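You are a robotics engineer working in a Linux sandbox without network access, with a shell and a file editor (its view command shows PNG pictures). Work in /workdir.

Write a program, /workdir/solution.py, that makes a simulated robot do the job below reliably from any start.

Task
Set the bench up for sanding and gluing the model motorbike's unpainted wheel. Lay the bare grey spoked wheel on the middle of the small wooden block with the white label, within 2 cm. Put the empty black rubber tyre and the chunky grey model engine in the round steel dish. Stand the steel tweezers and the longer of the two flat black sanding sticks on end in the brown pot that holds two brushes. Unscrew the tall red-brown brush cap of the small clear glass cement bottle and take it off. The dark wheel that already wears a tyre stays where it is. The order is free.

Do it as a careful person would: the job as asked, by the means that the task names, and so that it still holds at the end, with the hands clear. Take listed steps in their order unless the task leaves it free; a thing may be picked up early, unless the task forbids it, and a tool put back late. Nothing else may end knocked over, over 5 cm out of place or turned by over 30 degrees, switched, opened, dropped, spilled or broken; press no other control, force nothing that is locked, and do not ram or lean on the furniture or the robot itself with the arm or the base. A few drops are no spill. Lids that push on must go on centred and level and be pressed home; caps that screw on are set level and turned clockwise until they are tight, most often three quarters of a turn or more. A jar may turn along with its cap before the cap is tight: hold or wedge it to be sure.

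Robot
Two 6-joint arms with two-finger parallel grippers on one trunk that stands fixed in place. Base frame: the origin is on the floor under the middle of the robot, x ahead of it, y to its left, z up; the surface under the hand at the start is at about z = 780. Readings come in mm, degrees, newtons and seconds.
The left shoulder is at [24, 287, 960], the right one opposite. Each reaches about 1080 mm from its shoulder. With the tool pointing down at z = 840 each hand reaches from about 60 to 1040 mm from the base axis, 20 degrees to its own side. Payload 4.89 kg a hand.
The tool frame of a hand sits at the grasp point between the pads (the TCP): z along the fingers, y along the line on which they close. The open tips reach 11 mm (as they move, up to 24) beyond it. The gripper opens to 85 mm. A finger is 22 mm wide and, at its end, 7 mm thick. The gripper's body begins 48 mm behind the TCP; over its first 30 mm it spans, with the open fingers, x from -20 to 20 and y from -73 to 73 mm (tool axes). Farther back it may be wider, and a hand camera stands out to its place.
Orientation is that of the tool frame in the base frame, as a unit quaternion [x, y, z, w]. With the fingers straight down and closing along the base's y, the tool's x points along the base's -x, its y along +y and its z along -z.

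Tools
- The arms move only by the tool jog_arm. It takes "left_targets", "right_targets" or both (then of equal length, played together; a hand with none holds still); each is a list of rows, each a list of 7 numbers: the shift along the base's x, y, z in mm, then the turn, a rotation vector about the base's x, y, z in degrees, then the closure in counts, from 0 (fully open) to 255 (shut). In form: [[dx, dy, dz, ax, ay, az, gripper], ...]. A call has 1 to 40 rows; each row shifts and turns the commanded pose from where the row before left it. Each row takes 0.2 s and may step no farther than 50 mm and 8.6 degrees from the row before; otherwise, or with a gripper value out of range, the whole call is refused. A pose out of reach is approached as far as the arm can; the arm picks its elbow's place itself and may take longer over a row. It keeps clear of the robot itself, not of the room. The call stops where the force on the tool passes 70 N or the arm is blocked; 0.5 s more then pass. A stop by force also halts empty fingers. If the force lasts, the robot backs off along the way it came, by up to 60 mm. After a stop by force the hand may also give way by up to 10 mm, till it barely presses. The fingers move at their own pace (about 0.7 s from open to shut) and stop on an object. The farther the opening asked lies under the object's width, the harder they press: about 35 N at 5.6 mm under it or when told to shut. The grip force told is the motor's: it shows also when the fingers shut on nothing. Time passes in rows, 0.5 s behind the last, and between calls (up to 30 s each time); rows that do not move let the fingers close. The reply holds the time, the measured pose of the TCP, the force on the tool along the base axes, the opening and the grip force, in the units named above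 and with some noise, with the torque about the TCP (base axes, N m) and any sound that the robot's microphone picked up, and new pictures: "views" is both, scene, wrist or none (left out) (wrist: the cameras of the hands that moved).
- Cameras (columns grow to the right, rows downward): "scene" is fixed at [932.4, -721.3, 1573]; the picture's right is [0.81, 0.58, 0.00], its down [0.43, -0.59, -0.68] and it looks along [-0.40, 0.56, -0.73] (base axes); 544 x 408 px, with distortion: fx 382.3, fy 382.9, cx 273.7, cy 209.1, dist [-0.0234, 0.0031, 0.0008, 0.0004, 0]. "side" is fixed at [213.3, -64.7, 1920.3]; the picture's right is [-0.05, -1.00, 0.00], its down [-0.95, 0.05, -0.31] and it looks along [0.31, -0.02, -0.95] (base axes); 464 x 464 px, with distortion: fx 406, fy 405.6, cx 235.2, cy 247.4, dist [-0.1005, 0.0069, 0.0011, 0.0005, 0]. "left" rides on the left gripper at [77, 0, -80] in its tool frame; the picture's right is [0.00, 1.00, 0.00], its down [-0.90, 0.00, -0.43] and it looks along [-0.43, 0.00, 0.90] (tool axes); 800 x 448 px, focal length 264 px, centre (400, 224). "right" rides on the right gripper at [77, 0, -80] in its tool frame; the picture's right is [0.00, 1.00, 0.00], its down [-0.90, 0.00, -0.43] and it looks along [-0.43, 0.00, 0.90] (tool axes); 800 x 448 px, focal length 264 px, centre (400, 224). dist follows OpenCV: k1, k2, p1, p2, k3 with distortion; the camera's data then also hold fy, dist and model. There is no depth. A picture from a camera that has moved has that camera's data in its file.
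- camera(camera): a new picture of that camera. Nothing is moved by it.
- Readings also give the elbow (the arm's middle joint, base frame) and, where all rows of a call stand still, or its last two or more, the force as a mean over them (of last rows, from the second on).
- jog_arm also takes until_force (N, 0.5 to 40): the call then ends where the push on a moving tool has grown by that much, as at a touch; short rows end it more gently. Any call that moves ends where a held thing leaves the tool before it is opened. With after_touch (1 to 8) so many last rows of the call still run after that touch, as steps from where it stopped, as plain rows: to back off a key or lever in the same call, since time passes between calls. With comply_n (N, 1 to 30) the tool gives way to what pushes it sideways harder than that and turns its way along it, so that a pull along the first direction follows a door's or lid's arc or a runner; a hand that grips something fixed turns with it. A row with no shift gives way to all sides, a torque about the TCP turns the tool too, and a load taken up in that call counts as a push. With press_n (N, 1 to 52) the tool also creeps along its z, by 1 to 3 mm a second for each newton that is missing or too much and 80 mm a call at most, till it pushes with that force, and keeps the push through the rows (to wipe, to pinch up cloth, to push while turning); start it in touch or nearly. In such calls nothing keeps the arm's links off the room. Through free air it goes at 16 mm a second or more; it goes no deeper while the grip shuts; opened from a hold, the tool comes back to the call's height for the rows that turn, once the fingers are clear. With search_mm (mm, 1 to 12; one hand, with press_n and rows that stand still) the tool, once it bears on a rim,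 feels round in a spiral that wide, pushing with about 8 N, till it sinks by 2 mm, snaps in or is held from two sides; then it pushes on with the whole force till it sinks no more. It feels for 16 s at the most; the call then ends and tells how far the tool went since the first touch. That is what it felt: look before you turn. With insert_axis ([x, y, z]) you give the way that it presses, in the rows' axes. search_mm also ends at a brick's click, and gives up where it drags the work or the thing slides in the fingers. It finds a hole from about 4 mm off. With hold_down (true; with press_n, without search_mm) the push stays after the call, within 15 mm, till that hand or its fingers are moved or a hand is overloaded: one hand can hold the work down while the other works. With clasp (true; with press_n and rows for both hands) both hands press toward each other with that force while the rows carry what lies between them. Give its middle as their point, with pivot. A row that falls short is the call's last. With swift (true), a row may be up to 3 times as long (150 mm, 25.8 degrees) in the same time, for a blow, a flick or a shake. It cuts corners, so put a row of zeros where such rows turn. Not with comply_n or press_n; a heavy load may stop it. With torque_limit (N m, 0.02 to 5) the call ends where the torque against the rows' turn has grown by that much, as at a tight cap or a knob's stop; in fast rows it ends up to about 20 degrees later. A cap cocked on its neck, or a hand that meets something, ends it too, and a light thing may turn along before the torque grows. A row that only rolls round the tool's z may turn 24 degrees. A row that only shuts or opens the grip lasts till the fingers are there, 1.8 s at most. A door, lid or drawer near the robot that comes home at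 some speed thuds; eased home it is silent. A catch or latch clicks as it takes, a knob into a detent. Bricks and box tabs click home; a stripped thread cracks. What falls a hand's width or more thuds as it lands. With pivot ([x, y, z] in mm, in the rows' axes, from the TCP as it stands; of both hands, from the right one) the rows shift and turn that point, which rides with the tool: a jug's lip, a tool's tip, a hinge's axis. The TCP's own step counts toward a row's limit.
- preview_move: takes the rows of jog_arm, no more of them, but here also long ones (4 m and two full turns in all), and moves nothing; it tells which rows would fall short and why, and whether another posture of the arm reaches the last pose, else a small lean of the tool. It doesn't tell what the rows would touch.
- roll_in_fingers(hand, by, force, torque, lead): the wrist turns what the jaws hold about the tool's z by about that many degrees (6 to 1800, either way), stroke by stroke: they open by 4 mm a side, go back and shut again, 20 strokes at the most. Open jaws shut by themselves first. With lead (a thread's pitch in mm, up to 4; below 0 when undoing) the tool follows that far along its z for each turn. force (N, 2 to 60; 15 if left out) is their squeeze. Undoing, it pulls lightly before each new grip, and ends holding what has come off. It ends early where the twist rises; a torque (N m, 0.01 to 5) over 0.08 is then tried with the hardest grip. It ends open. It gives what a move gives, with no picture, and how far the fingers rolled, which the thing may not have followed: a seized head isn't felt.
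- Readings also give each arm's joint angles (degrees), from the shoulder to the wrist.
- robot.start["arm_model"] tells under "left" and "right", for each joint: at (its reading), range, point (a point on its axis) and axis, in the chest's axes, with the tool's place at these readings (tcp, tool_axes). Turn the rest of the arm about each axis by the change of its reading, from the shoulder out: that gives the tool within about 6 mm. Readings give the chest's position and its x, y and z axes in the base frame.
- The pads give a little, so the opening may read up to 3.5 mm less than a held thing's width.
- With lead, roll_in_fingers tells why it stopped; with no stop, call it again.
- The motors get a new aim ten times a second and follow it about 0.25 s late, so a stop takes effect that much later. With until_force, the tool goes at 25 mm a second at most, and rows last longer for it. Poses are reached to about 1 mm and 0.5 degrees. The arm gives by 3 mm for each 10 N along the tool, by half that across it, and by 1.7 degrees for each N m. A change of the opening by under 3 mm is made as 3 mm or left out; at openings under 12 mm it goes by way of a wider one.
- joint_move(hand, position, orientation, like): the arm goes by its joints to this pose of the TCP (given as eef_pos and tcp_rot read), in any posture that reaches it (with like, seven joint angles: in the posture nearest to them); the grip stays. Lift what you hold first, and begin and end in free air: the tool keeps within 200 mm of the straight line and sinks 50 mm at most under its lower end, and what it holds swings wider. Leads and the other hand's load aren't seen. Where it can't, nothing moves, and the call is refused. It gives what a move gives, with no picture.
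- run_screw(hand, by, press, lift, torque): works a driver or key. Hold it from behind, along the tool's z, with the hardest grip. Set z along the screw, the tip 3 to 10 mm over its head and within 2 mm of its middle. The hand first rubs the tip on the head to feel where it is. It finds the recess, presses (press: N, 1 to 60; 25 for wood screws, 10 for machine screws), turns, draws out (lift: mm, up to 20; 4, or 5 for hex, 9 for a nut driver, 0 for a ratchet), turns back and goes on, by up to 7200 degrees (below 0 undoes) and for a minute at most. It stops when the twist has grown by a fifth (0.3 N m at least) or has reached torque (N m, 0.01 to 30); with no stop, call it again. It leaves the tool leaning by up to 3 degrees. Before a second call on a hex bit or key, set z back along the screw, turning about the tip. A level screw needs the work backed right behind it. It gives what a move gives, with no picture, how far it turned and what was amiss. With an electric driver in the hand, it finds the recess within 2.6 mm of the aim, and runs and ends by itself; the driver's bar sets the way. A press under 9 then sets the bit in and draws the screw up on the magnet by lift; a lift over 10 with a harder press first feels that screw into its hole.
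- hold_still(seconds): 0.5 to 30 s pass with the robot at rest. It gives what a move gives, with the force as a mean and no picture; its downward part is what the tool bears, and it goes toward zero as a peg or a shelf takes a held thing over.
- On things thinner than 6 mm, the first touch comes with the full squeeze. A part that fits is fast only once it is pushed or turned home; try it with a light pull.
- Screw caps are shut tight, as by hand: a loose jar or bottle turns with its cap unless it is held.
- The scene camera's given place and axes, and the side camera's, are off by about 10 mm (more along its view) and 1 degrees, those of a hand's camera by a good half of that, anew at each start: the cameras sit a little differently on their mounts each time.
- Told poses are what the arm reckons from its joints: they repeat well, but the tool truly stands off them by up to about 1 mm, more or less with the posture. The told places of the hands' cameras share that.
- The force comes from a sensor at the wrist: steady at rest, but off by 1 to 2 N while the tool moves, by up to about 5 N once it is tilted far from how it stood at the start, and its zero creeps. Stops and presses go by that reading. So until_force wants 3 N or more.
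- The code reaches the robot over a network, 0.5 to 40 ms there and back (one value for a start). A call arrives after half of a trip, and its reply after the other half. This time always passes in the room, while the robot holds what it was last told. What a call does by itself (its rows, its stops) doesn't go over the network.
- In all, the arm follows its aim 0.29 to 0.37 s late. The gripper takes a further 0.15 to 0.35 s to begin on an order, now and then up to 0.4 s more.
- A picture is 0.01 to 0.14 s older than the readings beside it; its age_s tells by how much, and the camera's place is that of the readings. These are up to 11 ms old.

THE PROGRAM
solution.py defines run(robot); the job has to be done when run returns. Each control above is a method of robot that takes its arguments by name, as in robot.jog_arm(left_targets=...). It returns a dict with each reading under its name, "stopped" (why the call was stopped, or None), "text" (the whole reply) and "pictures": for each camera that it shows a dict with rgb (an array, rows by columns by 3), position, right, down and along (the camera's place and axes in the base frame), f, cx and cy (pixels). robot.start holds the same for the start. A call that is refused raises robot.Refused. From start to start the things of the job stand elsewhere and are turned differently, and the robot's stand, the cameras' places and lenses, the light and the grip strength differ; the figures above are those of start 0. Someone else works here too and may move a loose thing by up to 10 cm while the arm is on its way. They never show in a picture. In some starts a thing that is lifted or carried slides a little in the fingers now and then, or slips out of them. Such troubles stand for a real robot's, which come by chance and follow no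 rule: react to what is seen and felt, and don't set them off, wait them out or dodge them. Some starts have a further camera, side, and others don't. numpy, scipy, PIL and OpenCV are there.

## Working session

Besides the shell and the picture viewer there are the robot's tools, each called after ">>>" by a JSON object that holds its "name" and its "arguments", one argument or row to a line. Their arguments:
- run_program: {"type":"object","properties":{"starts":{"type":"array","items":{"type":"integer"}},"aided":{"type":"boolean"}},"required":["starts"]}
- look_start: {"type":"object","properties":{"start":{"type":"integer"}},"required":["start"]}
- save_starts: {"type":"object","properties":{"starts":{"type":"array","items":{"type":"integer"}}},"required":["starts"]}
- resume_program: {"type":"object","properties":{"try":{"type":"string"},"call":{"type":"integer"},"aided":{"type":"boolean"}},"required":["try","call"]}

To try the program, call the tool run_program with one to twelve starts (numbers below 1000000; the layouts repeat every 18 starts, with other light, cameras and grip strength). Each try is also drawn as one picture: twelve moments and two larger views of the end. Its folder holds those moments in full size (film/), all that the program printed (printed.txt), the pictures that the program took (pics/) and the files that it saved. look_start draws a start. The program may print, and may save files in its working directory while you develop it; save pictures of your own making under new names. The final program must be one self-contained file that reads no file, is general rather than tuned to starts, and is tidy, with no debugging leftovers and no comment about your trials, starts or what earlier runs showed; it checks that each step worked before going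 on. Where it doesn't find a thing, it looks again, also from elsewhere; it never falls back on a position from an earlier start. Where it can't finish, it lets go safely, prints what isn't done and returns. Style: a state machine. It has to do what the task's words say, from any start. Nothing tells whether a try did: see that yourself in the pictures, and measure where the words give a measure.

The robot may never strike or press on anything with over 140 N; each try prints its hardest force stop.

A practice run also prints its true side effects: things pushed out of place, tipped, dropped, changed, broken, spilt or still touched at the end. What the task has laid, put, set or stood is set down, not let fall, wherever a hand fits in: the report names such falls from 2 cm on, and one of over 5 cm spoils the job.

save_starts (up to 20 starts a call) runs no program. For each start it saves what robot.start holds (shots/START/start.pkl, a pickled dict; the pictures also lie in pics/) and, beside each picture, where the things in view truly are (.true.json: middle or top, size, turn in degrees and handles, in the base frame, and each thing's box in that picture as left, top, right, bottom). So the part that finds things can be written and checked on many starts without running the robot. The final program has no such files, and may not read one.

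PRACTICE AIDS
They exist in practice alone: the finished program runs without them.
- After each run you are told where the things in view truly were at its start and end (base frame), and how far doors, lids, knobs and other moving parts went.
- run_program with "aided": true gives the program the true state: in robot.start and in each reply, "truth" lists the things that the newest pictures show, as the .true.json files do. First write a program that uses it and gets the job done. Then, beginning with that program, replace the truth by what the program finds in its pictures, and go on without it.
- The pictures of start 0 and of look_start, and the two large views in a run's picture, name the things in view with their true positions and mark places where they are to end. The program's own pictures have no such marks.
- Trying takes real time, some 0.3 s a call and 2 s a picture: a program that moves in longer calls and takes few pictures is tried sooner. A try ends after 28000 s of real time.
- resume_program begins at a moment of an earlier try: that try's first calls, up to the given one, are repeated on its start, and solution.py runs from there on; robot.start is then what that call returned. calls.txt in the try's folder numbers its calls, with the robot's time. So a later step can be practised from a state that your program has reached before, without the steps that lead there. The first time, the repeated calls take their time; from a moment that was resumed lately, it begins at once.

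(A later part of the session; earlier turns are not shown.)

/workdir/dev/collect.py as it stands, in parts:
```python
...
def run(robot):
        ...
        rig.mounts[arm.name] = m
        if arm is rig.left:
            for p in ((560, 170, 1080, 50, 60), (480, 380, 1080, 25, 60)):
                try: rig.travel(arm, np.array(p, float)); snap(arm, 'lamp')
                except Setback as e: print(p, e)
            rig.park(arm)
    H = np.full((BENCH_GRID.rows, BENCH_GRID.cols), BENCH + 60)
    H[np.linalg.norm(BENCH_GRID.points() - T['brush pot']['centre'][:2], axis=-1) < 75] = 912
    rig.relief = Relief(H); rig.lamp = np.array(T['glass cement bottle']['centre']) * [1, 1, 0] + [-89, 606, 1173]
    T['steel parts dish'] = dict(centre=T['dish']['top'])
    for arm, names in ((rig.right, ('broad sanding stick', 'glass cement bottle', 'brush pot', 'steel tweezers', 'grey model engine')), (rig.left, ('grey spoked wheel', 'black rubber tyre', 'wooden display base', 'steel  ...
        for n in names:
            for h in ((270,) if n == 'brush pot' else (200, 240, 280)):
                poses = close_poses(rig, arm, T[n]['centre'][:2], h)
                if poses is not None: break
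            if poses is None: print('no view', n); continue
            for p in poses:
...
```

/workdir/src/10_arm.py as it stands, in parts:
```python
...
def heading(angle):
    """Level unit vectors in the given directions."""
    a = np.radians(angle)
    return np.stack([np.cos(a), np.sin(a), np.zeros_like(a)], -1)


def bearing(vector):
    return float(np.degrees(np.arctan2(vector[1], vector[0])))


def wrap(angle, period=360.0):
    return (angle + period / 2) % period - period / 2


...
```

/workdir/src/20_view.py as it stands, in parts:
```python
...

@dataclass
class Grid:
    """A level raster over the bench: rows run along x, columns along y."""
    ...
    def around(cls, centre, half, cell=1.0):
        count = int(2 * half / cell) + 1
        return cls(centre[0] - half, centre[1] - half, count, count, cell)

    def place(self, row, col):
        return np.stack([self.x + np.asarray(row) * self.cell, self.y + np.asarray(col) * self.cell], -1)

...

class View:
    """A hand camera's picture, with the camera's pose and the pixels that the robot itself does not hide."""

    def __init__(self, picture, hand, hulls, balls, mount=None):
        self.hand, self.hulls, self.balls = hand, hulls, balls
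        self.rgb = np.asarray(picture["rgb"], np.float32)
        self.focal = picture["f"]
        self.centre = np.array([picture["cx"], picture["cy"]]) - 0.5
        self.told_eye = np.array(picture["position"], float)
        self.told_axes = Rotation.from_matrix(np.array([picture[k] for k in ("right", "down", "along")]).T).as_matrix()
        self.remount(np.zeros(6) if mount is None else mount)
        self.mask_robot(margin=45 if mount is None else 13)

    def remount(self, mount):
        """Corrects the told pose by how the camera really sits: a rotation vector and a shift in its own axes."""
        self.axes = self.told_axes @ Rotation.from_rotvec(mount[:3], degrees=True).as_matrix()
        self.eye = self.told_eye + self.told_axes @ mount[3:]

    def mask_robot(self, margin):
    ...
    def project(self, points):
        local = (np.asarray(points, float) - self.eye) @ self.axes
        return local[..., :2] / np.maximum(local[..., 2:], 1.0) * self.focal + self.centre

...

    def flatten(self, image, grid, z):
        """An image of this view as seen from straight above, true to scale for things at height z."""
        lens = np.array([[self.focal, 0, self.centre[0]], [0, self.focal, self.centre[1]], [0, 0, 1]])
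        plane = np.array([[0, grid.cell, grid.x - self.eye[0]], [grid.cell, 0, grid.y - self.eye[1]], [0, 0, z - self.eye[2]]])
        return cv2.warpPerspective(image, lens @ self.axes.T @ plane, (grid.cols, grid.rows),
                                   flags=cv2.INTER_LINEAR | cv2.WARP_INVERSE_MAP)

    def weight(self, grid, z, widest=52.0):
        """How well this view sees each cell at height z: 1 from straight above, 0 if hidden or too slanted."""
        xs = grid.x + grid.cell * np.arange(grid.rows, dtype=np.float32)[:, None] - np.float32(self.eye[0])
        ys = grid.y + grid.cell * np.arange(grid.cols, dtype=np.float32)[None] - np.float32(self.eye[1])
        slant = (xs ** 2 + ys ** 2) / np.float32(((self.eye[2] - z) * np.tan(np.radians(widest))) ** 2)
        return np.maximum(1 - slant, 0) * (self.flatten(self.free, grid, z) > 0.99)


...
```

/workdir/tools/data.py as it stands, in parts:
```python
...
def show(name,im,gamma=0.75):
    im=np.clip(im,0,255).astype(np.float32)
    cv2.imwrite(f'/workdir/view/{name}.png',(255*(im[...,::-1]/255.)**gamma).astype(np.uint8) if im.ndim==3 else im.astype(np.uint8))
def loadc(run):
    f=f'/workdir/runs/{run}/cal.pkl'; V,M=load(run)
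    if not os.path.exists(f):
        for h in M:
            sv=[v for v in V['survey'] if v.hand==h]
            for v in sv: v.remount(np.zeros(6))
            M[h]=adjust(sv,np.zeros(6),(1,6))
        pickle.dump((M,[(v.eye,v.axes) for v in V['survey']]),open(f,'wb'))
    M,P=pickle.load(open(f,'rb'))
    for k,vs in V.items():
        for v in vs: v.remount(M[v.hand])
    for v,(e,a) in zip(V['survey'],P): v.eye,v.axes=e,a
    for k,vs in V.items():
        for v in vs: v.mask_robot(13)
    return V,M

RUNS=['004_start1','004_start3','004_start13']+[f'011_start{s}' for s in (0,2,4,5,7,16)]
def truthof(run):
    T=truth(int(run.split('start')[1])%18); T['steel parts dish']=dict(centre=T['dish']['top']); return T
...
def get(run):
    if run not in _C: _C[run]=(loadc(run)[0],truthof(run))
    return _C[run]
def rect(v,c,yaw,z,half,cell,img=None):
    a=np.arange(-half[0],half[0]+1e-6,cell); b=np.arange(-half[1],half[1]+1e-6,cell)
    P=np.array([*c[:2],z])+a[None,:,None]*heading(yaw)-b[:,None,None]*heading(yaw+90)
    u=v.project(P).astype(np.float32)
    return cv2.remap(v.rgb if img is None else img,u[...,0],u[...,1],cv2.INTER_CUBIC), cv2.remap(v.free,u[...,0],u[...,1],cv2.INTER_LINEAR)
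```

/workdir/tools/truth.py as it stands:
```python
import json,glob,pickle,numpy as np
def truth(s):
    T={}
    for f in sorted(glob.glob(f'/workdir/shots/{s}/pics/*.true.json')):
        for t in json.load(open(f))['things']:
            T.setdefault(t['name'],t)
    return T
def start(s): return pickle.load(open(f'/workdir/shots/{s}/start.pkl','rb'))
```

View /workdir/view/a.png

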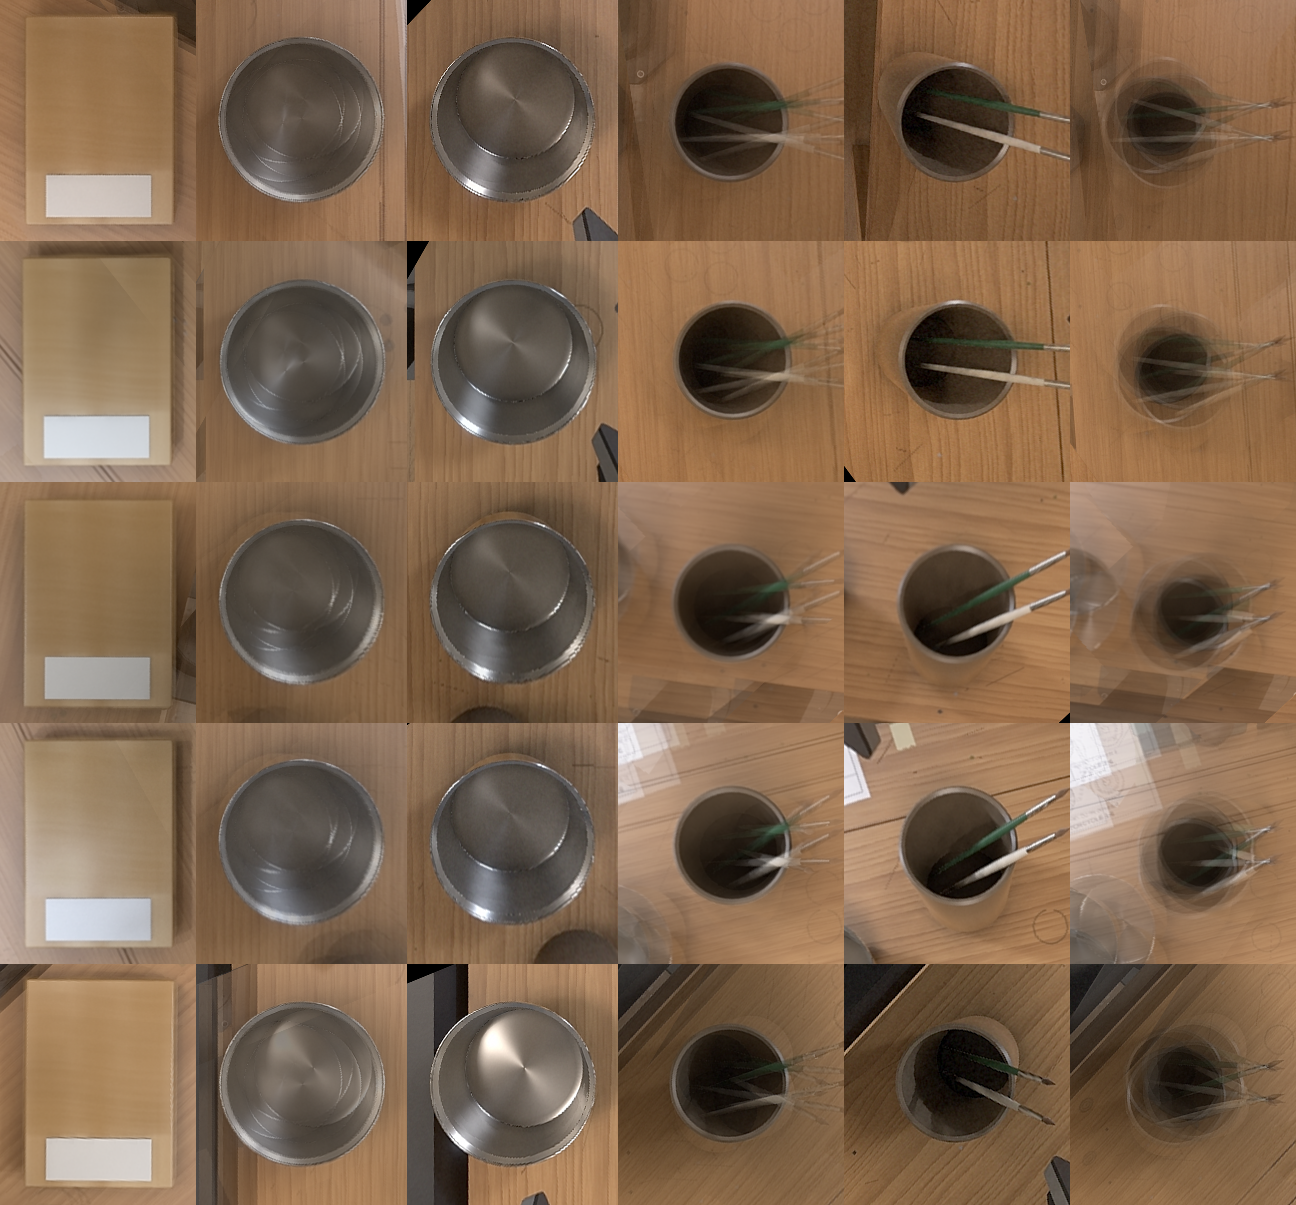

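```bash
cd /workdir && cat > src/25_find.py <<'EOF'


# ---------------------------------------------------------------------------- finding things

def ring(radius, z, parts=4):
    """A level circle as parts; each is rows of (x, y, z, direction across the edge)."""
    angles = np.linspace(0, 360, parts * max(int(radius / 2.5), 4), endpoint=False)
    return np.split(np.column_stack([radius * heading(angles) + [0, 0, z], angles]), parts)


def edge(start, end, parts=1):
    """A straight edge as parts."""
    along = np.subtract(end, start)
    count = parts * int(np.ceil(np.linalg.norm(along) / 3 / parts))
    points = start + along * ((np.arange(count) + 0.5) / count)[:, None]
    return np.split(np.column_stack([points, np.full(count, bearing(along) + 90)]), parts)


def frame(x, y, z, parts=(1, 1)):
    """The four edges of a level rectangle between two values of x and two of y."""
    return [part for k in (0, 1) for part in edge((x[0], y[k], z), (x[1], y[k], z), parts[0])
            + edge((x[k], y[0], z), (x[k], y[1], z), parts[1])]


@dataclass
class Shape:
    """What a kind of thing looks like from above, in its own frame, with z from its foot."""
    name: str
    outline: list               # the edges that are searched for
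    detail: list = field(default_factory=list)      # further edges, which tell how a round outline is turned
    turns: range = range(1)     # the turns in which the outline is tried
    clean: float = 0.0          # how much it counts against a match if like edges run beside these

    def marks(self, with_detail=True):
        """All edge points, and the matrix that makes each part's score from theirs."""
        parts = self.outline + (self.detail if with_detail else [])
        points = np.vstack(parts)
        shares = np.repeat(np.eye(len(parts)) / [len(p) for p in parts], [len(p) for p in parts], 0)
        aside = np.column_stack([4.0 * heading(points[:, 3]), np.zeros(len(points))])
        return np.vstack([points, points + aside, points - aside]), np.vstack([shares, *[-self.clean / 2 * shares] * 2])


@dataclass
class Spot:
    """Where a thing is: its foot's middle, its turn, and how well the pictures bear it out."""
    at: np.ndarray
    turn: float
    score: float = 0.0

    def placed(self, points):
        """Points of the thing's own frame in the room."""
        return self.at + np.asarray(points, float) @ np.array([heading(self.turn), heading(self.turn + 90), [0, 0, 1]])


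WHEEL = Shape("wheel", ring(27.8, 9) + ring(19.8, 13), clean=0.3)
TYRE = Shape("tyre", ring(30.5, 7) + ring(19.5, 7), clean=0.3)
ENGINE = Shape("engine", ring(13, 21.5) + ring(5, 21.5, 1),
               edge((-15, 11, 20), (-18, -10, 20)) + edge((-20, 11, 20), (-23, -10, 20)) + edge((20, 8, 12), (20, -8, 12))
               + edge((15.5, 8, 16), (15.5, -20, 16)) + edge((-26, 17, 12), (-15, 17, 12)), clean=0.3)
TWEEZERS = Shape("tweezers", [part for side in (-1, 1) for part in edge((-52, 0.8 * side, 6), (50, 6.3 * side, 6), 3)],
                 turns=range(0, 360, 3), clean=0.5)
STICK = Shape("sanding stick", frame((-67, 67), (-10.8, 10.8), 4, (3, 1)), turns=range(0, 180, 3), clean=0.5)
BOTTLE = Shape("cement bottle", ring(12, 57), clean=0.3)
BLOCK = Shape("wooden block", frame((-49.5, 49.5), (-69.5, 69.5), 16.5) + frame((-35, 35), (-65, -37), 17), turns=range(0, 360, 3), clean=0.5)
DISH = Shape("steel dish", ring(54.7, 41, 8), clean=0.3)
POT = Shape("brush pot", ring(36.5, 85) + ring(39.5, 85),
            [part for y in (-12.5, -9.5, 9.5, 12.5) for part in edge((8, y, 55), (56, y, 115))], clean=0.0)


def edge_scores(views, shape, poses):
    """For poses (x, y, z, turn) of a shape: how well each view shows each part, and how much of the part it sees."""
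    marks, shares = shape.marks()
    poses = np.atleast_2d(poses)[:, None]
    points = poses[..., :3] + marks[:, :1] * heading(poses[..., 3]) + marks[:, 1:2] * heading(poses[..., 3] + 90) + marks[:, 2:3] * [0, 0, 1]
    normal, tangent = heading(poses[..., 3] + marks[:, 3]), heading(poses[..., 3] + marks[:, 3] + 90)
    scores, seen = [], []
    for view in views:
        across, along = (np.sum((view.pick(view.tone, points + way) - view.pick(view.tone, points - way)) ** 2, -1) / 4
                         for way in (normal, tangent))
        free = view.pick(view.free, points) * view.facing(points)
        scores.append((free * (across - along) / (across + along + 1)) @ shares)
        seen.append(free @ np.maximum(shares, 0))
    return np.array(scores), np.array(seen)


def match(views, shape, poses):
    """How well the views bear out each pose; a part that is missing weighs more than one that is plain."""
    scores, seen = edge_scores(views, shape, poses)
    parts = scores.sum(0) / (seen.sum(0) + 0.15)
    return parts.mean(-1) - 0.5 * parts.std(-1)


def fit(views, shape, spot, heights):
    """The best match near a spot, with its foot between two heights."""
    views = [v for v in views if v.facing(spot.at) > 0]
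    if not views:
        return Spot(spot.at, spot.turn, 0.0)
    pose = np.array([*spot.at, spot.turn])
    moves = np.array([m for m in itertools.product((0, -1, 1), repeat=4) if np.count_nonzero(m) < 3], float)
    for size in (1.5, 0.7, 0.3):
        for _ in range(5):
            tries = pose + size * moves * [1, 1, 1.5, 3 if shape.detail else len(shape.turns) > 1]
            tries[:, 2] = np.clip(tries[:, 2], *heights)
            best = np.argmax(match(views, shape, tries))
            pose = tries[best]
            if best == 0:
                break
        if shape.detail and size > 0.5:
            tries = pose + np.arange(0, 360, 5)[:, None] * [0, 0, 0, 1]
            pose = tries[np.argmax(match(views, shape, tries))]
    return Spot(pose[:3], wrap(pose[3]), float(match(views, shape, pose)[0]))


class Scan:
    """Views laid over one another on a grid, height by height."""

    def __init__(self, views, grid):
        self.views, self.grid, self.fields = views, grid, {}

    def edges(self, z):
        """Direction and clearness of the edges at a height, as the two components of the doubled angle."""
        if z not in self.fields:
            total, weights = np.zeros((2, self.grid.rows, self.grid.cols), np.float32), 0.15
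            for view in self.views:
                weight = cv2.erode(view.weight(self.grid, z), np.ones((3, 3), np.uint8))
                tone = view.flatten(view.tone, self.grid, z)
                dx, dy = (cv2.Sobel(tone, -1, *order, scale=1 / (8 * self.grid.cell)) for order in ((0, 1), (1, 0)))
                xx, yy, xy = (cv2.transform(p, np.ones((1, 3))) for p in (dx * dx, dy * dy, dx * dy))
                total += np.array([xx - yy, 2 * xy]) * (weight / (xx + yy + 1))
                weights = weights + weight
            self.fields[z] = total / weights
        return self.fields[z]

    def candidates(self, shape, foot, count):
        """The places where the outline of a shape fits best, best first."""
        marks, shares = shape.marks(with_detail=False)
        levels = 3 * np.round((foot + marks[:, 2]) / 3)
        half = int(np.abs(np.linalg.norm(marks[:, :2], axis=1)).max() / self.grid.cell) + 2
        best, turns = np.full((self.grid.rows, self.grid.cols), -1.0), np.zeros((self.grid.rows, self.grid.cols))
        for turn in shape.turns:
            cells = np.round(Spot(np.zeros(3), turn).placed(marks[:, :3])[:, :2] / self.grid.cell).astype(int) + half
            doubled = heading(2 * (marks[:, 3] + turn)) * shares.mean(1)[:, None]
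            score = 0
            for z, k in itertools.product(np.unique(levels), (0, 1)):
                kernel = np.zeros((2 * half + 1, 2 * half + 1), np.float32)
                np.add.at(kernel, tuple(cells[levels == z].T), doubled[levels == z, k])
                score = score + cv2.filter2D(self.edges(z)[k], -1, kernel, borderType=cv2.BORDER_CONSTANT)
            turns[score > best] = turn
            best = np.maximum(best, score)
        rows, cols = np.nonzero(best == ndimage.maximum_filter(best, int(24 / self.grid.cell)))
        order = np.argsort(-best[rows, cols])[:count]
        return [Spot(np.array([*self.grid.place(r, c), foot]), turns[r, c], best[r, c]) for r, c in zip(rows[order], cols[order])]
EOF
python3 - <<'EOF'
s=open('/workdir/src/20_view.py').read()
s=s.replace('''        self.remount(np.zeros(6) if mount is None else mount)
        self.mask_robot(margin=45 if mount is None else 13)
''','''        self.remount(np.zeros(6) if mount is None else mount)
        self.mask_robot(margin=45 if mount is None else 13)
        self.tone = tones(self.rgb)
''')
s=s.replace('''class View:
''','''def tones(rgb):
    """Lightness and two hues on a log scale, in units of the faintest step per mm that counts as an edge."""
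    red, green, blue = cv2.split(np.log(cv2.GaussianBlur(rgb, (0, 0), 0.6) + 15))
    hues = [cv2.GaussianBlur(hue, (0, 0), 1.0) for hue in (red - green, 0.7 * (green - blue))]
    return cv2.merge([(red + green + blue) / 3, *hues]) / 0.04


class View:
''')
s=s.replace('''    def flatten(self''','''    def pick(self, image, points):
        """Values of an image of this view at a two-dimensional array of points."""
        return cv2.remap(image, self.project(points).astype(np.float32), None, cv2.INTER_LINEAR)

    def facing(self, points):
        """1 for points straight under the camera, falling to 0 where the slant is too great to judge them."""
        offset = np.asarray(points, float) - self.eye
        return np.maximum(1 - (offset[..., 0] ** 2 + offset[..., 1] ** 2) / (WIDEST_SLANT * offset[..., 2]) ** 2, 0)

    def flatten(self''')
s=s.replace("def weight(self, grid, z, widest=52.0):","def weight(self, grid, z):").replace("* np.tan(np.radians(widest)))","* WIDEST_SLANT)")
s=s.replace("@dataclass\nclass Grid","WIDEST_SLANT = 1.28     # tangent of the widest angle from the vertical at which a view is used\n\n\n@dataclass\nclass Grid")
open('/workdir/src/20_view.py','w').write(s)
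s=open('/workdir/tools/data.py').read()
s=s.replace("        for v in vs: v.mask_robot(13)\n","        for v in vs: v.mask_robot(13); v.tone=tones(v.rgb)\n")
s+='''
NAMES={'wheel':'grey spoked wheel','tyre':'black rubber tyre','engine':'grey model engine','tweezers':'steel tweezers','sanding stick':'broad sanding stick','cement bottle':'glass cement bottle','wooden block':'wooden display base','steel dish':'steel parts dish','brush pot':'brush pot'}
SHAPES=[WHEEL,TYRE,ENGINE,TWEEZERS,STICK,BOTTLE,BLOCK,DISH,POT]
def true_at(T,shape):
    t=T[NAMES[shape.name]]; c=np.array(t['centre'][:2])
    if shape is ENGINE: c=c+7.2*heading(t['yaw'])[:2]+1.3*heading(t['yaw']+90)[:2]
    return c,t.get('yaw',0)
'''
open('/workdir/tools/data.py','w').write(s)
EOF
cat > dev/t_find.py <<'EOF'
import sys; sys.path.insert(0,'tools')
from data import *
mode=sys.argv[1]; only=sys.argv[2:] 
R={}
for run in RUNS:
    V,M=loadc(run); T=truthof(run); t0=time.time()
    sc=Scan(V['survey'],Grid(130,-600,600,800,1.5))
    for sh in SHAPES:
        if only and not any(o in sh.name for o in only): continue
        c,yaw=true_at(T,sh); n=NAMES[sh.name]
        if mode=='close':
            if n not in V: continue
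            sc=Scan(V[n],Grid.around(c,140))
        foot=780 if sh in (BLOCK,DISH,POT) else 782
        C=sc.candidates(sh,foot,8); F=[fit(sc.views,sh,k,(777,787)) for k in C]
        ok=[np.linalg.norm(f.at[:2]-c)<12 for f in F]
        tr=max([f for f,o in zip(F,ok) if o],key=lambda f:f.score,default=None); fa=max([f for f,o in zip(F,ok) if not o],key=lambda f:f.score)
        b=np.array(T['glass cement bottle']['centre'][:2])
        R.setdefault(sh.name,[]).append(f"{run[9:]:>2} "+(f"rank {ok.index(True)} {tr.score:.2f} d {(tr.at[:2]-c).round(1)} z {tr.at[2]:.1f} a {wrap(tr.turn-yaw,180 if sh is STICK else 360) if sh.detail or len(sh.turns)>1 else 0:.1f}" if tr else 'MISSED')+f" | {fa.score:.2f} {(fa.at[:2]-b).round()}")
    print(run,round(time.time()-t0,1),end='; ')
for k,v in R.items(): print('\n'+k); print('\n'.join(v),end='')
EOF
python3 dev/t_find.py close
```

```text
004_start1 29.4; 004_start3 32.1; 004_start13 27.4; 011_start0 31.0; 011_start2 28.1; 011_start4 30.1; 011_start5 26.6; 011_start7 29.4; 011_start16 30.0; 
wheel
 1 rank 0 0.57 d [-0.6  1.3] z 781.9 a 0.0 | 0.10 [-274.  201.]
 3 rank 0 0.54 d [1.  0.7] z 782.0 a 0.0 | 0.37 [-45. 300.]
13 rank 0 0.51 d [-0.6 -0.3] z 782.0 a 0.0 | 0.32 [-44. 301.]
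 0 rank 0 0.51 d [0.3 1.4] z 781.1 a 0.0 | 0.32 [-49. 307.]
 2 rank 0 0.48 d [0.6 0.8] z 782.5 a 0.0 | 0.38 [-44. 301.]
 4 rank 0 0.50 d [0. 0.] z 783.2 a 0.0 | 0.17 [-252.  180.]
 5 rank 0 0.52 d [-0.4  2. ] z 782.1 a 0.0 | 0.44 [-42. 302.]
 7 rank 0 0.53 d [0.7 1.7] z 782.0 a 0.0 | 0.41 [-40. 303.]
16 rank 0 0.44 d [ 2.3 -0.8] z 782.3 a 0.0 | 0.16 [-136.  171.]
tyre
 1 rank 0 0.52 d [-1.  -1.1] z 783.0 a 0.0 | 0.56 [  8. 434.]
 3 rank 0 0.51 d [ 1.  -1.3] z 782.5 a 0.0 | 0.36 [ 13. 429.]
 0 rank 0 0.54 d [-0.7  0.7] z 781.8 a 0.0 | 0.31 [-181.  232.]
 2 rank 0 0.55 d [ 0.5 -0.3] z 783.2 a 0.0 | 0.53 [ 10. 434.]
 4 rank 0 0.53 d [-0.4  0.6] z 783.2 a 0.0 | 0.52 [  9. 435.]
 5 rank 0 0.61 d [0.7 1.4] z 782.1 a 0.0 | 0.53 [  9. 435.]
 7 rank 0 0.51 d [ 2.7 -5.7] z 780.4 a 0.0 | 0.55 [  9. 434.]
16 rank 0 0.58 d [2.  0.4] z 782.0 a 0.0 | 0.38 [  8. 430.]
engine
 1 rank 0 0.44 d [ 1.  -0.7] z 783.5 a -0.4 | 0.21 [-210.  224.]
 3 rank 0 0.40 d [2.1 2. ] z 781.0 a 1.0 | 0.30 [-48. 300.]
13 rank 0 0.52 d [-0.7 -0.7] z 783.5 a -0.5 | 0.31 [  6. 108.]
 0 rank 0 0.50 d [-0.7 -2. ] z 782.3 a -0.9 | 0.23 [-174.  212.]
 2 rank 0 0.48 d [0.  0.7] z 779.3 a -3.5 | 0.18 [-296.  135.]
 4 rank 0 0.43 d [-0.7  1. ] z 782.1 a -5.0 | 0.27 [ 13. 104.]
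 5 rank 0 0.42 d [-1.3 -2. ] z 784.0 a -2.0 | 0.25 [-55. 295.]
 7 rank 0 0.51 d [-0.7  0.2] z 781.5 a -1.3 | 0.27 [ 66. -67.]
16 rank 0 0.41 d [ 0.  -1.2] z 784.2 a -0.4 | 0.35 [  4. 102.]
tweezers
 1 rank 0 0.54 d [ 3.3 -2.3] z 781.4 a -0.6 | 0.42 [-193.   58.]
 3 rank 0 0.52 d [-6.   0.7] z 782.6 a 0.1 | 0.33 [-204.  263.]
13 rank 0 0.53 d [2.1 2.1] z 783.2 a -0.3 | 0.32 [-314.   98.]
 0 rank 1 0.46 d [3.2 0. ] z 781.2 a 0.8 | 0.44 [-284.  183.]
 2 rank 0 0.64 d [-0.3  3.3] z 783.8 a 0.1 | 0.42 [-118.  -43.]
 4 rank 0 0.52 d [-10.4   3.6] z 783.2 a -1.0 | 0.41 [-314.  145.]
 5 rank 0 0.52 d [-10.3  -1.3] z 782.9 a 1.7 | 0.41 [-160.   62.]
 7 rank 0 0.70 d [-1.7 -3. ] z 782.6 a 0.3 | 0.42 [-235.   59.]
16 rank 0 0.52 d [ 0.6 -3.2] z 785.0 a 0.8 | 0.37 [-25. 128.]
sanding stick
 1 rank 0 0.56 d [-0.1 -0.6] z 783.8 a -0.5 | 0.35 [-102. -192.]
 3 rank 0 0.53 d [-0.4  1.4] z 783.2 a -0.5 | 0.36 [-104. -189.]
13 rank 0 0.59 d [ 0.2 -0.7] z 784.2 a -0.2 | 0.36 [-59. -77.]
 0 rank 0 0.54 d [-0.7 -2. ] z 784.2 a -0.5 | 0.35 [-59. -78.]
 2 rank 0 0.55 d [0.2 0.3] z 784.2 a -0.5 | 0.34 [-102. -190.]
 4 rank 1 0.52 d [-0.5  0. ] z 784.2 a -0.5 | 0.36 [-103. -191.]
 5 rank 1 0.57 d [-1.1  0.1] z 782.6 a -0.5 | 0.34 [-105. -192.]
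 7 rank 0 0.57 d [-1.7  0. ] z 784.1 a -0.2 | 0.37 [-104. -191.]
16 rank 0 0.58 d [-0.4  1.7] z 783.2 a -0.4 | 0.37 [-102. -190.]
cement bottle
 1 rank 0 0.66 d [ 0.4 -0.4] z 783.2 a 0.0 | 0.43 [-8. 86.]
 3 rank 0 0.46 d [0.7 2.4] z 782.0 a 0.0 | 0.37 [-6. 70.]
13 rank 0 0.69 d [ 0.  -0.7] z 783.8 a 0.0 | 0.51 [ 3. 96.]
 0 rank 1 0.63 d [-0.3 -2. ] z 782.6 a 0.0 | 0.66 [ 12. 108.]
 2 rank 2 0.63 d [1.4 0.7] z 782.5 a 0.0 | 0.70 [14. 82.]
 4 rank 0 0.48 d [0.7 0.8] z 782.5 a 0.0 | 0.45 [-11.  98.]
 5 rank 0 0.56 d [-0.5  0.4] z 781.4 a 0.0 | 0.36 [-10.  65.]
 7 rank 0 0.69 d [-1.3  0.4] z 782.8 a 0.0 | 0.41 [-11.  85.]
16 rank 0 0.62 d [0.  1.5] z 782.3 a 0.0 | 0.39 [ 62. -74.]
wooden block
 1 rank 0 0.70 d [-0.9  0.1] z 777.6 a 0.2 | 0.28 [-253.  483.]
 3 rank 0 0.72 d [ 1.3 -0.3] z 777.8 a -0.3 | 0.30 [-409.  515.]
13 rank 0 0.69 d [-0.5  0.6] z 778.4 a 0.6 | 0.27 [-349.  321.]
 0 rank 0 0.74 d [-0.2  0.6] z 778.5 a -0.2 | 0.29 [-437.  456.]
 2 rank 0 0.73 d [ 0.7 -0.6] z 778.5 a -0.1 | 0.29 [-323.  474.]
 4 rank 0 0.74 d [0.3 0.3] z 778.2 a -0.2 | 0.30 [-560.  449.]
 5 rank 0 0.72 d [0.  0.5] z 778.8 a -0.1 | 0.28 [-316.  629.]
 7 rank 0 0.77 d [0.5 1. ] z 778.3 a -0.5 | 0.31 [-435.  263.]
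16 rank 0 0.73 d [2.  0.1] z 777.8 a 0.3 | 0.29 [-405.  602.]
steel dish
 1 rank 0 0.57 d [0.2 0.3] z 780.5 a 0.0 | 0.08 [-525.  312.]
 3 rank 0 0.64 d [2. 0.] z 780.6 a 0.0 | 0.09 [-496.  201.]
13 rank 0 0.65 d [0.5 0.7] z 781.0 a 0.0 | 0.10 [-655.  115.]
 0 rank 0 0.59 d [0.8 1. ] z 781.0 a 0.0 | 0.10 [-301.  201.]
 2 rank 0 0.62 d [1.4 0. ] z 781.2 a 0.0 | 0.16 [-424.  367.]
 4 rank 0 0.61 d [0.7 1.2] z 781.2 a 0.0 | 0.08 [-504.  -22.]
 5 rank 0 0.59 d [-1.   0.7] z 781.2 a 0.0 | 0.08 [-541.  213.]
 7 rank 0 0.58 d [0.7 1.2] z 781.7 a 0.0 | 0.06 [-554.  237.]
16 rank 0 0.59 d [ 2.8 -1. ] z 779.0 a 0.0 | 0.09 [-327.  299.]
brush pot
 1 rank 0 0.60 d [0.4 0.3] z 779.2 a 1.5 | 0.11 [-587. -119.]
 3 rank 0 0.61 d [0.4 2. ] z 778.2 a -1.9 | 0.16 [-488.   85.]
13 rank 0 0.60 d [-0.6 -1. ] z 780.0 a 0.0 | 0.11 [-580.  -97.]
 0 rank 0 0.65 d [-1. -1.] z 779.4 a -0.6 | 0.12 [-661. -221.]
 2 rank 0 0.64 d [1.3 1. ] z 779.0 a -0.5 | 0.13 [-421. -158.]
 4 rank 0 0.58 d [-0.4  0.1] z 778.6 a -1.0 | 0.13 [-528.   47.]
 5 rank 0 0.60 d [-1.3 -0.3] z 779.2 a -0.6 | 0.11 [-483.   95.]
 7 rank 0 0.58 d [-1.  0.] z 779.4 a 0.5 | 0.11 [-623. -337.]
16 rank 0 0.57 d [-0.5  1.3] z 778.6 a -3.5 | 0.12 [-558.  -26.]
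```

```bash
cd /workdir && cat > /tmp/a.py <<'EOF'
import sys; sys.path.insert(0,'tools')
from data import *
rows=[]
for run in RUNS[3:9]:
    V,M=loadc(run); T=truthof(run); b=np.array(T['glass cement bottle']['centre'][:2]); r=[]
    for key,c in (('black rubber tyre',b+[-43,310]),('black rubber tyre',b+[9,434]),('survey',b+[-43,310]),('survey',b+[9,434])):
        ims=[rect(v,c,0,791,(40,40),1/2.5) for v in V[key]]; ws=[w*v.facing([*c,790]) for (i,w),v in zip(ims,V[key])]
        r+=[sum(i*w[...,None] for (i,_),w in zip(ims,ws))/(sum(ws)[...,None]+1e-6)]
    rows.append(np.vstack(r))
show('a',np.hstack(rows))
V,M=loadc('011_start2'); g=Grid(130,-600,600,800,1.5)
w=[v.weight(g,783) for v in V['survey']]; f=sum(v.flatten(v.rgb,g,783)*k[...,None] for v,k in zip(V['survey'],w))/(sum(w)[...,None]+1e-6)
n=cv2.applyColorMap(np.clip(sum(k>0 for k in w)*30,0,255).astype(np.uint8),cv2.COLORMAP_TURBO)[...,::-1]
show('b',np.hstack([f,n]))
EOF
python3 /tmp/a.py
```

```text
(no output)
```

View /workdir/view/a.png

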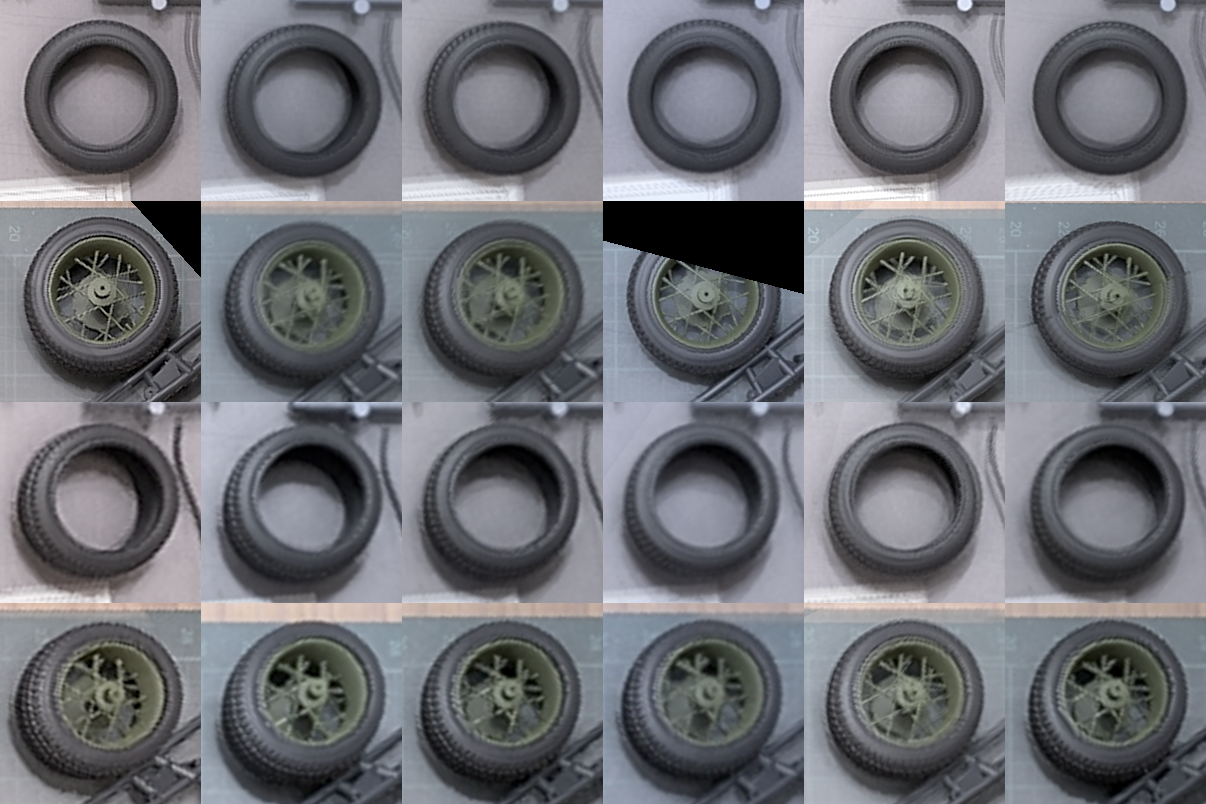

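View /workdir/view/b.png

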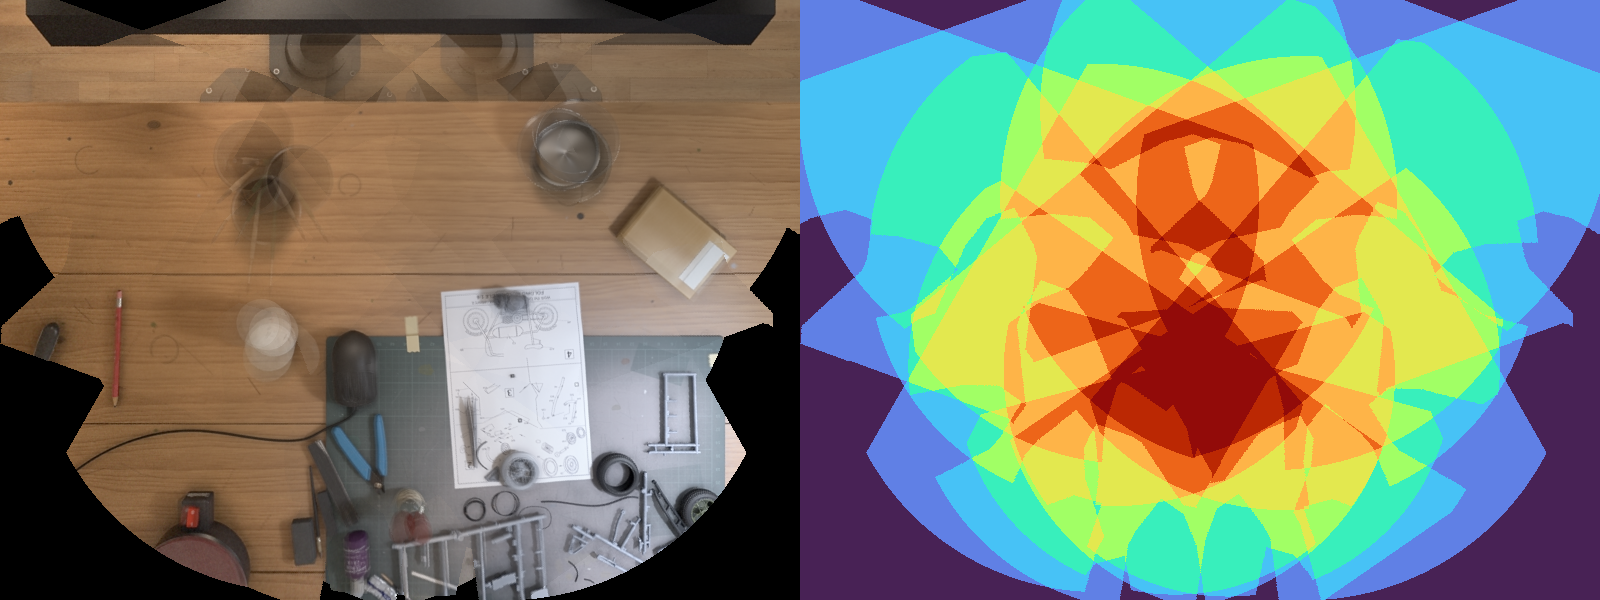

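```bash
cd /workdir && cat > src/25_find.py <<'EOF'


# ---------------------------------------------------------------------------- finding things

LIGHTER, REDDER, LESS_OLIVE = (0.2, 0, 0), (0, 0.15, -0.2), (0, 0.1, -0.3)      # weights on the three tones


def ring(radius, z, parts=4):
    """A level circle in parts. A part is rows of a point and a second point just along the edge from it."""
    angles = np.linspace(0, 360, parts * max(int(radius / 2.5), 4), endpoint=False)
    points = radius * heading(angles) + [0, 0, z]
    return np.split(np.hstack([points, points + heading(angles + 90)]), parts)


def edge(start, end, parts=1):
    """A straight edge in parts."""
    along = np.subtract(end, start)
    length = np.linalg.norm(along)
    count = parts * int(np.ceil(length / 3 / parts))
    points = start + along * ((np.arange(count) + 0.5) / count)[:, None]
    return np.split(np.hstack([points, points + along / length]), parts)


def frame(x, y, z, parts=(1, 1)):
    """The four edges of a level rectangle between two values of x and two of y."""
    return [part for k in (0, 1) for part in edge((x[0], y[k], z), (x[1], y[k], z), parts[0])
            + edge((x[k], y[0], z), (x[k], y[1], z), parts[1])]


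def step(cue, more, less, parts=2):
    """Parts that compare the tone on one circle (radius, z) with that on another."""
    around = heading(np.arange(0, 360, 22.5))
    rows = np.hstack([radius * around + [0, 0, z] for radius, z in (more, less)])
    return [(part, cue) for part in np.split(rows, parts)]


def in_room(poses, points):
    """Points of a thing's own frame in the room, for each of its poses (x, y, z, turn)."""
    poses = np.asarray(poses, float)[..., None, :]
    ahead = heading(poses[..., 3])
    x, y, z = np.asarray(points, float).T
    return poses[..., :3] + np.stack([x * ahead[..., 0] - y * ahead[..., 1], x * ahead[..., 1] + y * ahead[..., 0], z + ahead[..., 2]], -1)


def averager(parts):
    """The matrix that takes the mean over each part's rows."""
    sizes = [len(part) for part in parts]
    return np.repeat(np.eye(len(parts)) / sizes, sizes, 0)


class Shape:
    """What a kind of thing looks like from above, in its own frame, with z from its foot.

    outline: the edges that are searched for; turns: the turns in which they are tried;
    detail: further edges, which tell how a round outline is turned;
    blank: lines along which the thing has no edges; steps: differences of tone that it shows."""

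    def __init__(self, name, outline, turns=(0,), detail=(), blank=(), steps=(), least=0.4):
        self.name, self.turns, self.least = name, turns, least
        self.turnable = len(turns) > 1 or bool(detail)
        self.outline = np.vstack(outline)
        self.lines = np.vstack([*outline, *detail, *blank])
        self.line_parts = averager([*outline, *detail, *blank])
        self.edge_count = len(outline) + len(detail)
        self.steps = steps


WHEEL = Shape("wheel", ring(27.8, 8) + ring(20, 12), steps=step(LIGHTER, (24, 12), (16, 8), 4))
TYRE = Shape("tyre", ring(30.3, 7) + ring(20, 8), blank=ring(4.5, 13, 1),
             steps=step(LIGHTER, (7, 0), (25, 11), 4) + step(LIGHTER, (35, 5), (27, 10)))
ENGINE = Shape("engine", ring(13, 21.5) + ring(5, 21.5, 1), steps=step(LIGHTER, (10, 21.5), (15, 19)),
               detail=edge((-15, 11, 20), (-18, -10, 20)) + edge((-20, 11, 20), (-23, -10, 20)) + edge((20, 8, 12), (20, -8, 12))
               + edge((15.5, 8, 16), (15.5, -20, 16)) + edge((-26, 17, 12), (-15, 17, 12)))
TWEEZERS = Shape("tweezers", [part for side in (-1, 1) for part in edge((-52, 0.6 * side, 6), (51, 6.3 * side, 5), 4)],
                 turns=range(0, 360, 3), blank=edge((-66, 0, 6), (-55, 0, 6)) + edge((55, 6.5, 5), (66, 7, 5))
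                 + edge((55, -6.5, 5), (66, -7, 5)) + edge((30, 0, 5), (55, 0, 5)))
STICK = Shape("sanding stick", frame((-67, 67), (-10.8, 10.8), 5, (3, 1)), turns=range(0, 180, 3),
              blank=edge((-50, 0, 5), (50, 0, 5)))
BOTTLE = Shape("cement bottle", ring(12, 57), steps=step(REDDER, (7, 57), (19, 57), 4))
BLOCK = Shape("wooden block", frame((-49.5, 49.5), (-69.5, 69.5), 15) + frame((-35, 35), (-65, -37), 15), turns=range(0, 360, 3))
DISH = Shape("steel dish", ring(54.5, 41.5, 8))
POT = Shape("brush pot", ring(38, 84, 8), detail=edge((8, 11, 55), (56, 11, 115)) + edge((8, -11, 55), (56, -11, 115)))


@dataclass
class Spot:
    """Where a thing is: the middle of its foot, its turn, and how well the pictures bear that out."""
    at: np.ndarray
    turn: float
    score: float = 0.0

    @property
    def pose(self):
        return np.array([*self.at, self.turn])

    def point(self, x, y, z):
        return in_room(self.pose, [[x, y, z]])[0]


def match(views, shape, poses):
    """How well the views bear out each pose of a shape; a part that is missing weighs more than one that is plain."""
    poses = np.atleast_2d(poses)
    points, onward = in_room(poses, shape.lines[:, :3]), in_room(poses, shape.lines[:, 3:])
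    pairs = [(in_room(poses, rows[:, :3]), in_room(poses, rows[:, 3:]), cue) for rows, cue in shape.steps]
    total = seen = 0
    for view in views:
        pixels = view.project(points)
        du, dv = np.moveaxis(view.project(onward) - pixels, -1, 0)
        edges, free = pick(view.edges, pixels), pick(view.free, pixels)
        agreement = (edges[..., 0] * (dv * dv - du * du) - edges[..., 1] * 2 * du * dv) / (du * du + dv * dv + 1e-9)
        scores, weights = [(agreement * free) @ shape.line_parts], [free @ shape.line_parts]
        for more, less, cue in pairs:
            more, less = view.project(more), view.project(less)
            free = pick(view.free, more) * pick(view.free, less)
            scores.append(np.mean(np.tanh((pick(view.tone, more) - pick(view.tone, less)) @ cue) * free, 1, keepdims=True))
            weights.append(free.mean(1, keepdims=True))
        facing = view.facing(poses[:, :3])[:, None]
        total, seen = total + np.hstack(scores) * facing, seen + np.hstack(weights) * facing
    parts = total / (seen + 0.1)
    blanks = np.arange(shape.edge_count, shape.line_parts.shape[1])
    wanted = np.delete(parts, blanks, 1)
    return wanted.mean(1) - 0.5 * wanted.std(1) - 0.4 * np.maximum(parts[:, blanks], 0).sum(1) / max(len(blanks), 1)


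def fit(views, shape, spot, heights):
    """The best match near a spot, with its foot between two heights."""
    views = [v for v in views if v.facing(spot.at) > 0]
    if not views:
        return Spot(spot.at, spot.turn, 0.0)
    pose = spot.pose
    for size in (2.0, 1.0, 0.4):
        if shape.turnable and len(shape.turns) == 1 and size > 0.5:
            tries = pose + np.arange(0, 360, 6)[:, None] * [0, 0, 0, 1]
            pose = tries[np.argmax(match(views, shape, tries))]
        ways = [[*heading(pose[3]), 0], [*heading(pose[3] + 90), 0], [0, 0, 1.5, 0], [0, 0, 0, shape.turnable * 0.8]]
        moves = size * np.vstack([np.zeros(4), *[k * np.array(ways) for k in (-1, 1, -2.5, 2.5)]])
        for _ in range(6):
            tries = pose + moves
            tries[:, 2] = np.clip(tries[:, 2], *heights)
            best = np.argmax(match(views, shape, tries))
            pose = tries[best]
            if best == 0:
                break
    return Spot(pose[:3], wrap(pose[3]), float(match(views, shape, pose)[0]))


class Scan:
    """Views laid over one another on a grid, height by height."""

    def __init__(self, views, grid):
        self.views, self.grid, self.layers = views, grid, {}

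    def edges(self, z):
        """The edges that the views agree on at a height."""
        if z not in self.layers:
            total, weights = 0, 0.15
            for view in self.views:
                weight = cv2.erode(view.weight(self.grid, z), np.ones((5, 5), np.uint8))[..., None]
                total, weights = total + edge_field(view.flatten(view.tone, self.grid, z)) * weight, weights + weight
            field = total / weights
            self.layers[z] = cv2.split(field - 0.7 * cv2.GaussianBlur(field, (0, 0), 6 / self.grid.cell))
        return self.layers[z]

    def search(self, shape, foot, count):
        """The places where the outline of a shape fits best."""
        levels = 3 * np.round((foot + shape.outline[:, 2]) / 3)
        half = int(np.linalg.norm(shape.outline[:, :2], axis=1).max() / self.grid.cell) + 2
        best, turns = np.full((2, self.grid.rows, self.grid.cols), -1.0)
        for turn in shape.turns:
            points, onward = (in_room([0, 0, 0, turn], p)[:, :2] for p in np.hsplit(shape.outline, 2))
            cells = np.round(points / self.grid.cell).astype(int) + half
            dv, du = (onward - points).T
            score = 0
            for z, (k, weights) in itertools.product(np.unique(levels), enumerate([dv * dv - du * du, -2 * du * dv])):
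                kernel = np.zeros((2 * half + 1, 2 * half + 1), np.float32)
                np.add.at(kernel, tuple(cells[levels == z].T), weights[levels == z] / len(points))
                score = score + cv2.filter2D(self.edges(z)[k], -1, kernel, borderType=cv2.BORDER_CONSTANT)
            turns[score > best] = turn
            best = np.maximum(best, score)
        rows, cols = np.nonzero(best == ndimage.maximum_filter(best, int(20 / self.grid.cell)))
        order = np.argsort(-best[rows, cols])[:count]
        return [Spot(np.array([*self.grid.place(r, c), foot]), turns[r, c]) for r, c in zip(rows[order], cols[order])]
EOF
python3 - <<'EOF'
s=open('/workdir/src/20_view.py').read()
s=s.replace('''        self.tone = tones(self.rgb)
''','''        self.tone = tones(self.rgb)
        self.edges = edge_field(self.tone)
''')
s=s.replace('''class View:
''','''def edge_field(tone):
    """Clearness and direction of the edges in a picture, as the two components of the doubled angle."""
    dx, dy = (cv2.Sobel(tone, -1, *order, scale=1 / 8) for order in ((1, 0), (0, 1)))
    xx, yy, xy = (cv2.GaussianBlur(cv2.transform(p, np.ones((1, 3))), (0, 0), 0.8) for p in (dx * dx, dy * dy, dx * dy))
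    return cv2.merge([xx - yy, 2 * xy]) / (0.6 * (xx + yy + cv2.GaussianBlur(xx + yy, (0, 0), 3)) + 1)[..., None]


def pick(image, pixels):
    """Values of an image at a two-dimensional array of pixel places."""
    return cv2.remap(image, pixels.astype(np.float32), None, cv2.INTER_LINEAR)


class View:
''',1)
a=s.index("    def pick(self"); b=s.index("    def facing")
s=s[:a]+s[b:]
open('/workdir/src/20_view.py','w').write(s)
s=open('/workdir/tools/data.py').read()
s=s.replace("v.tone=tones(v.rgb)","v.tone=tones(v.rgb); v.edges=edge_field(v.tone)")
open('/workdir/tools/data.py','w').write(s)
s=open('/workdir/dev/t_find.py').read()
s=s.replace("candidates","search").replace("sh.detail or len(sh.turns)>1","sh.turnable")
s=s.replace("    c,yaw=true_at(T,sh);","    c,yaw=true_at(T,sh);").replace("""for k,v in R.items(): print('\\n'+k); print('\\n'.join(v),end='')""","""
for k,v in S.items():
    v=np.array(v); print(f"\\n{k:14} true {np.nanmin(v[:,0]):.2f}..{np.nanmax(v[:,0]):.2f} false {v[:,1].max():.2f} gap {np.nanmin(v[:,0]-v[:,1]):.2f} err {np.nanmean(v[:,2]):.1f}/{np.nanmax(v[:,2]):.1f} z {np.nanmean(v[:,3]):.1f} rank {np.nanmax(v[:,4])} missed {np.isnan(v[:,0]).sum()}",end='')
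    if only: print(); print('\\n'.join(R[k]),end='')
""").replace("R={}","R={}; S={}").replace("        R.setdefault(","        S.setdefault(sh.name,[]).append([tr.score,fa.score,np.linalg.norm(tr.at[:2]-c),tr.at[2],ok.index(True)] if tr else [np.nan,fa.score]+[np.nan]*3)\n        R.setdefault(")
open('/workdir/dev/t_find.py','w').write(s)
s=open('/workdir/tools/data.py').read()
s=s.replace("    return c,t.get('yaw',0)","    if shape is TWEEZERS: c=c-2*heading(t['yaw']+90)[:2]\n    return c,t.get('yaw',0)")
open('/workdir/tools/data.py','w').write(s)
EOF
(python3 dev/t_find.py close > /tmp/c.txt &  python3 dev/t_find.py survey > /tmp/s.txt; wait); cat /tmp/c.txt; echo; cat /tmp/s.txt
```

```text
Still running in the background as job /tmp/bash_jobs.1000/923f942e168b (pid 2483).
```

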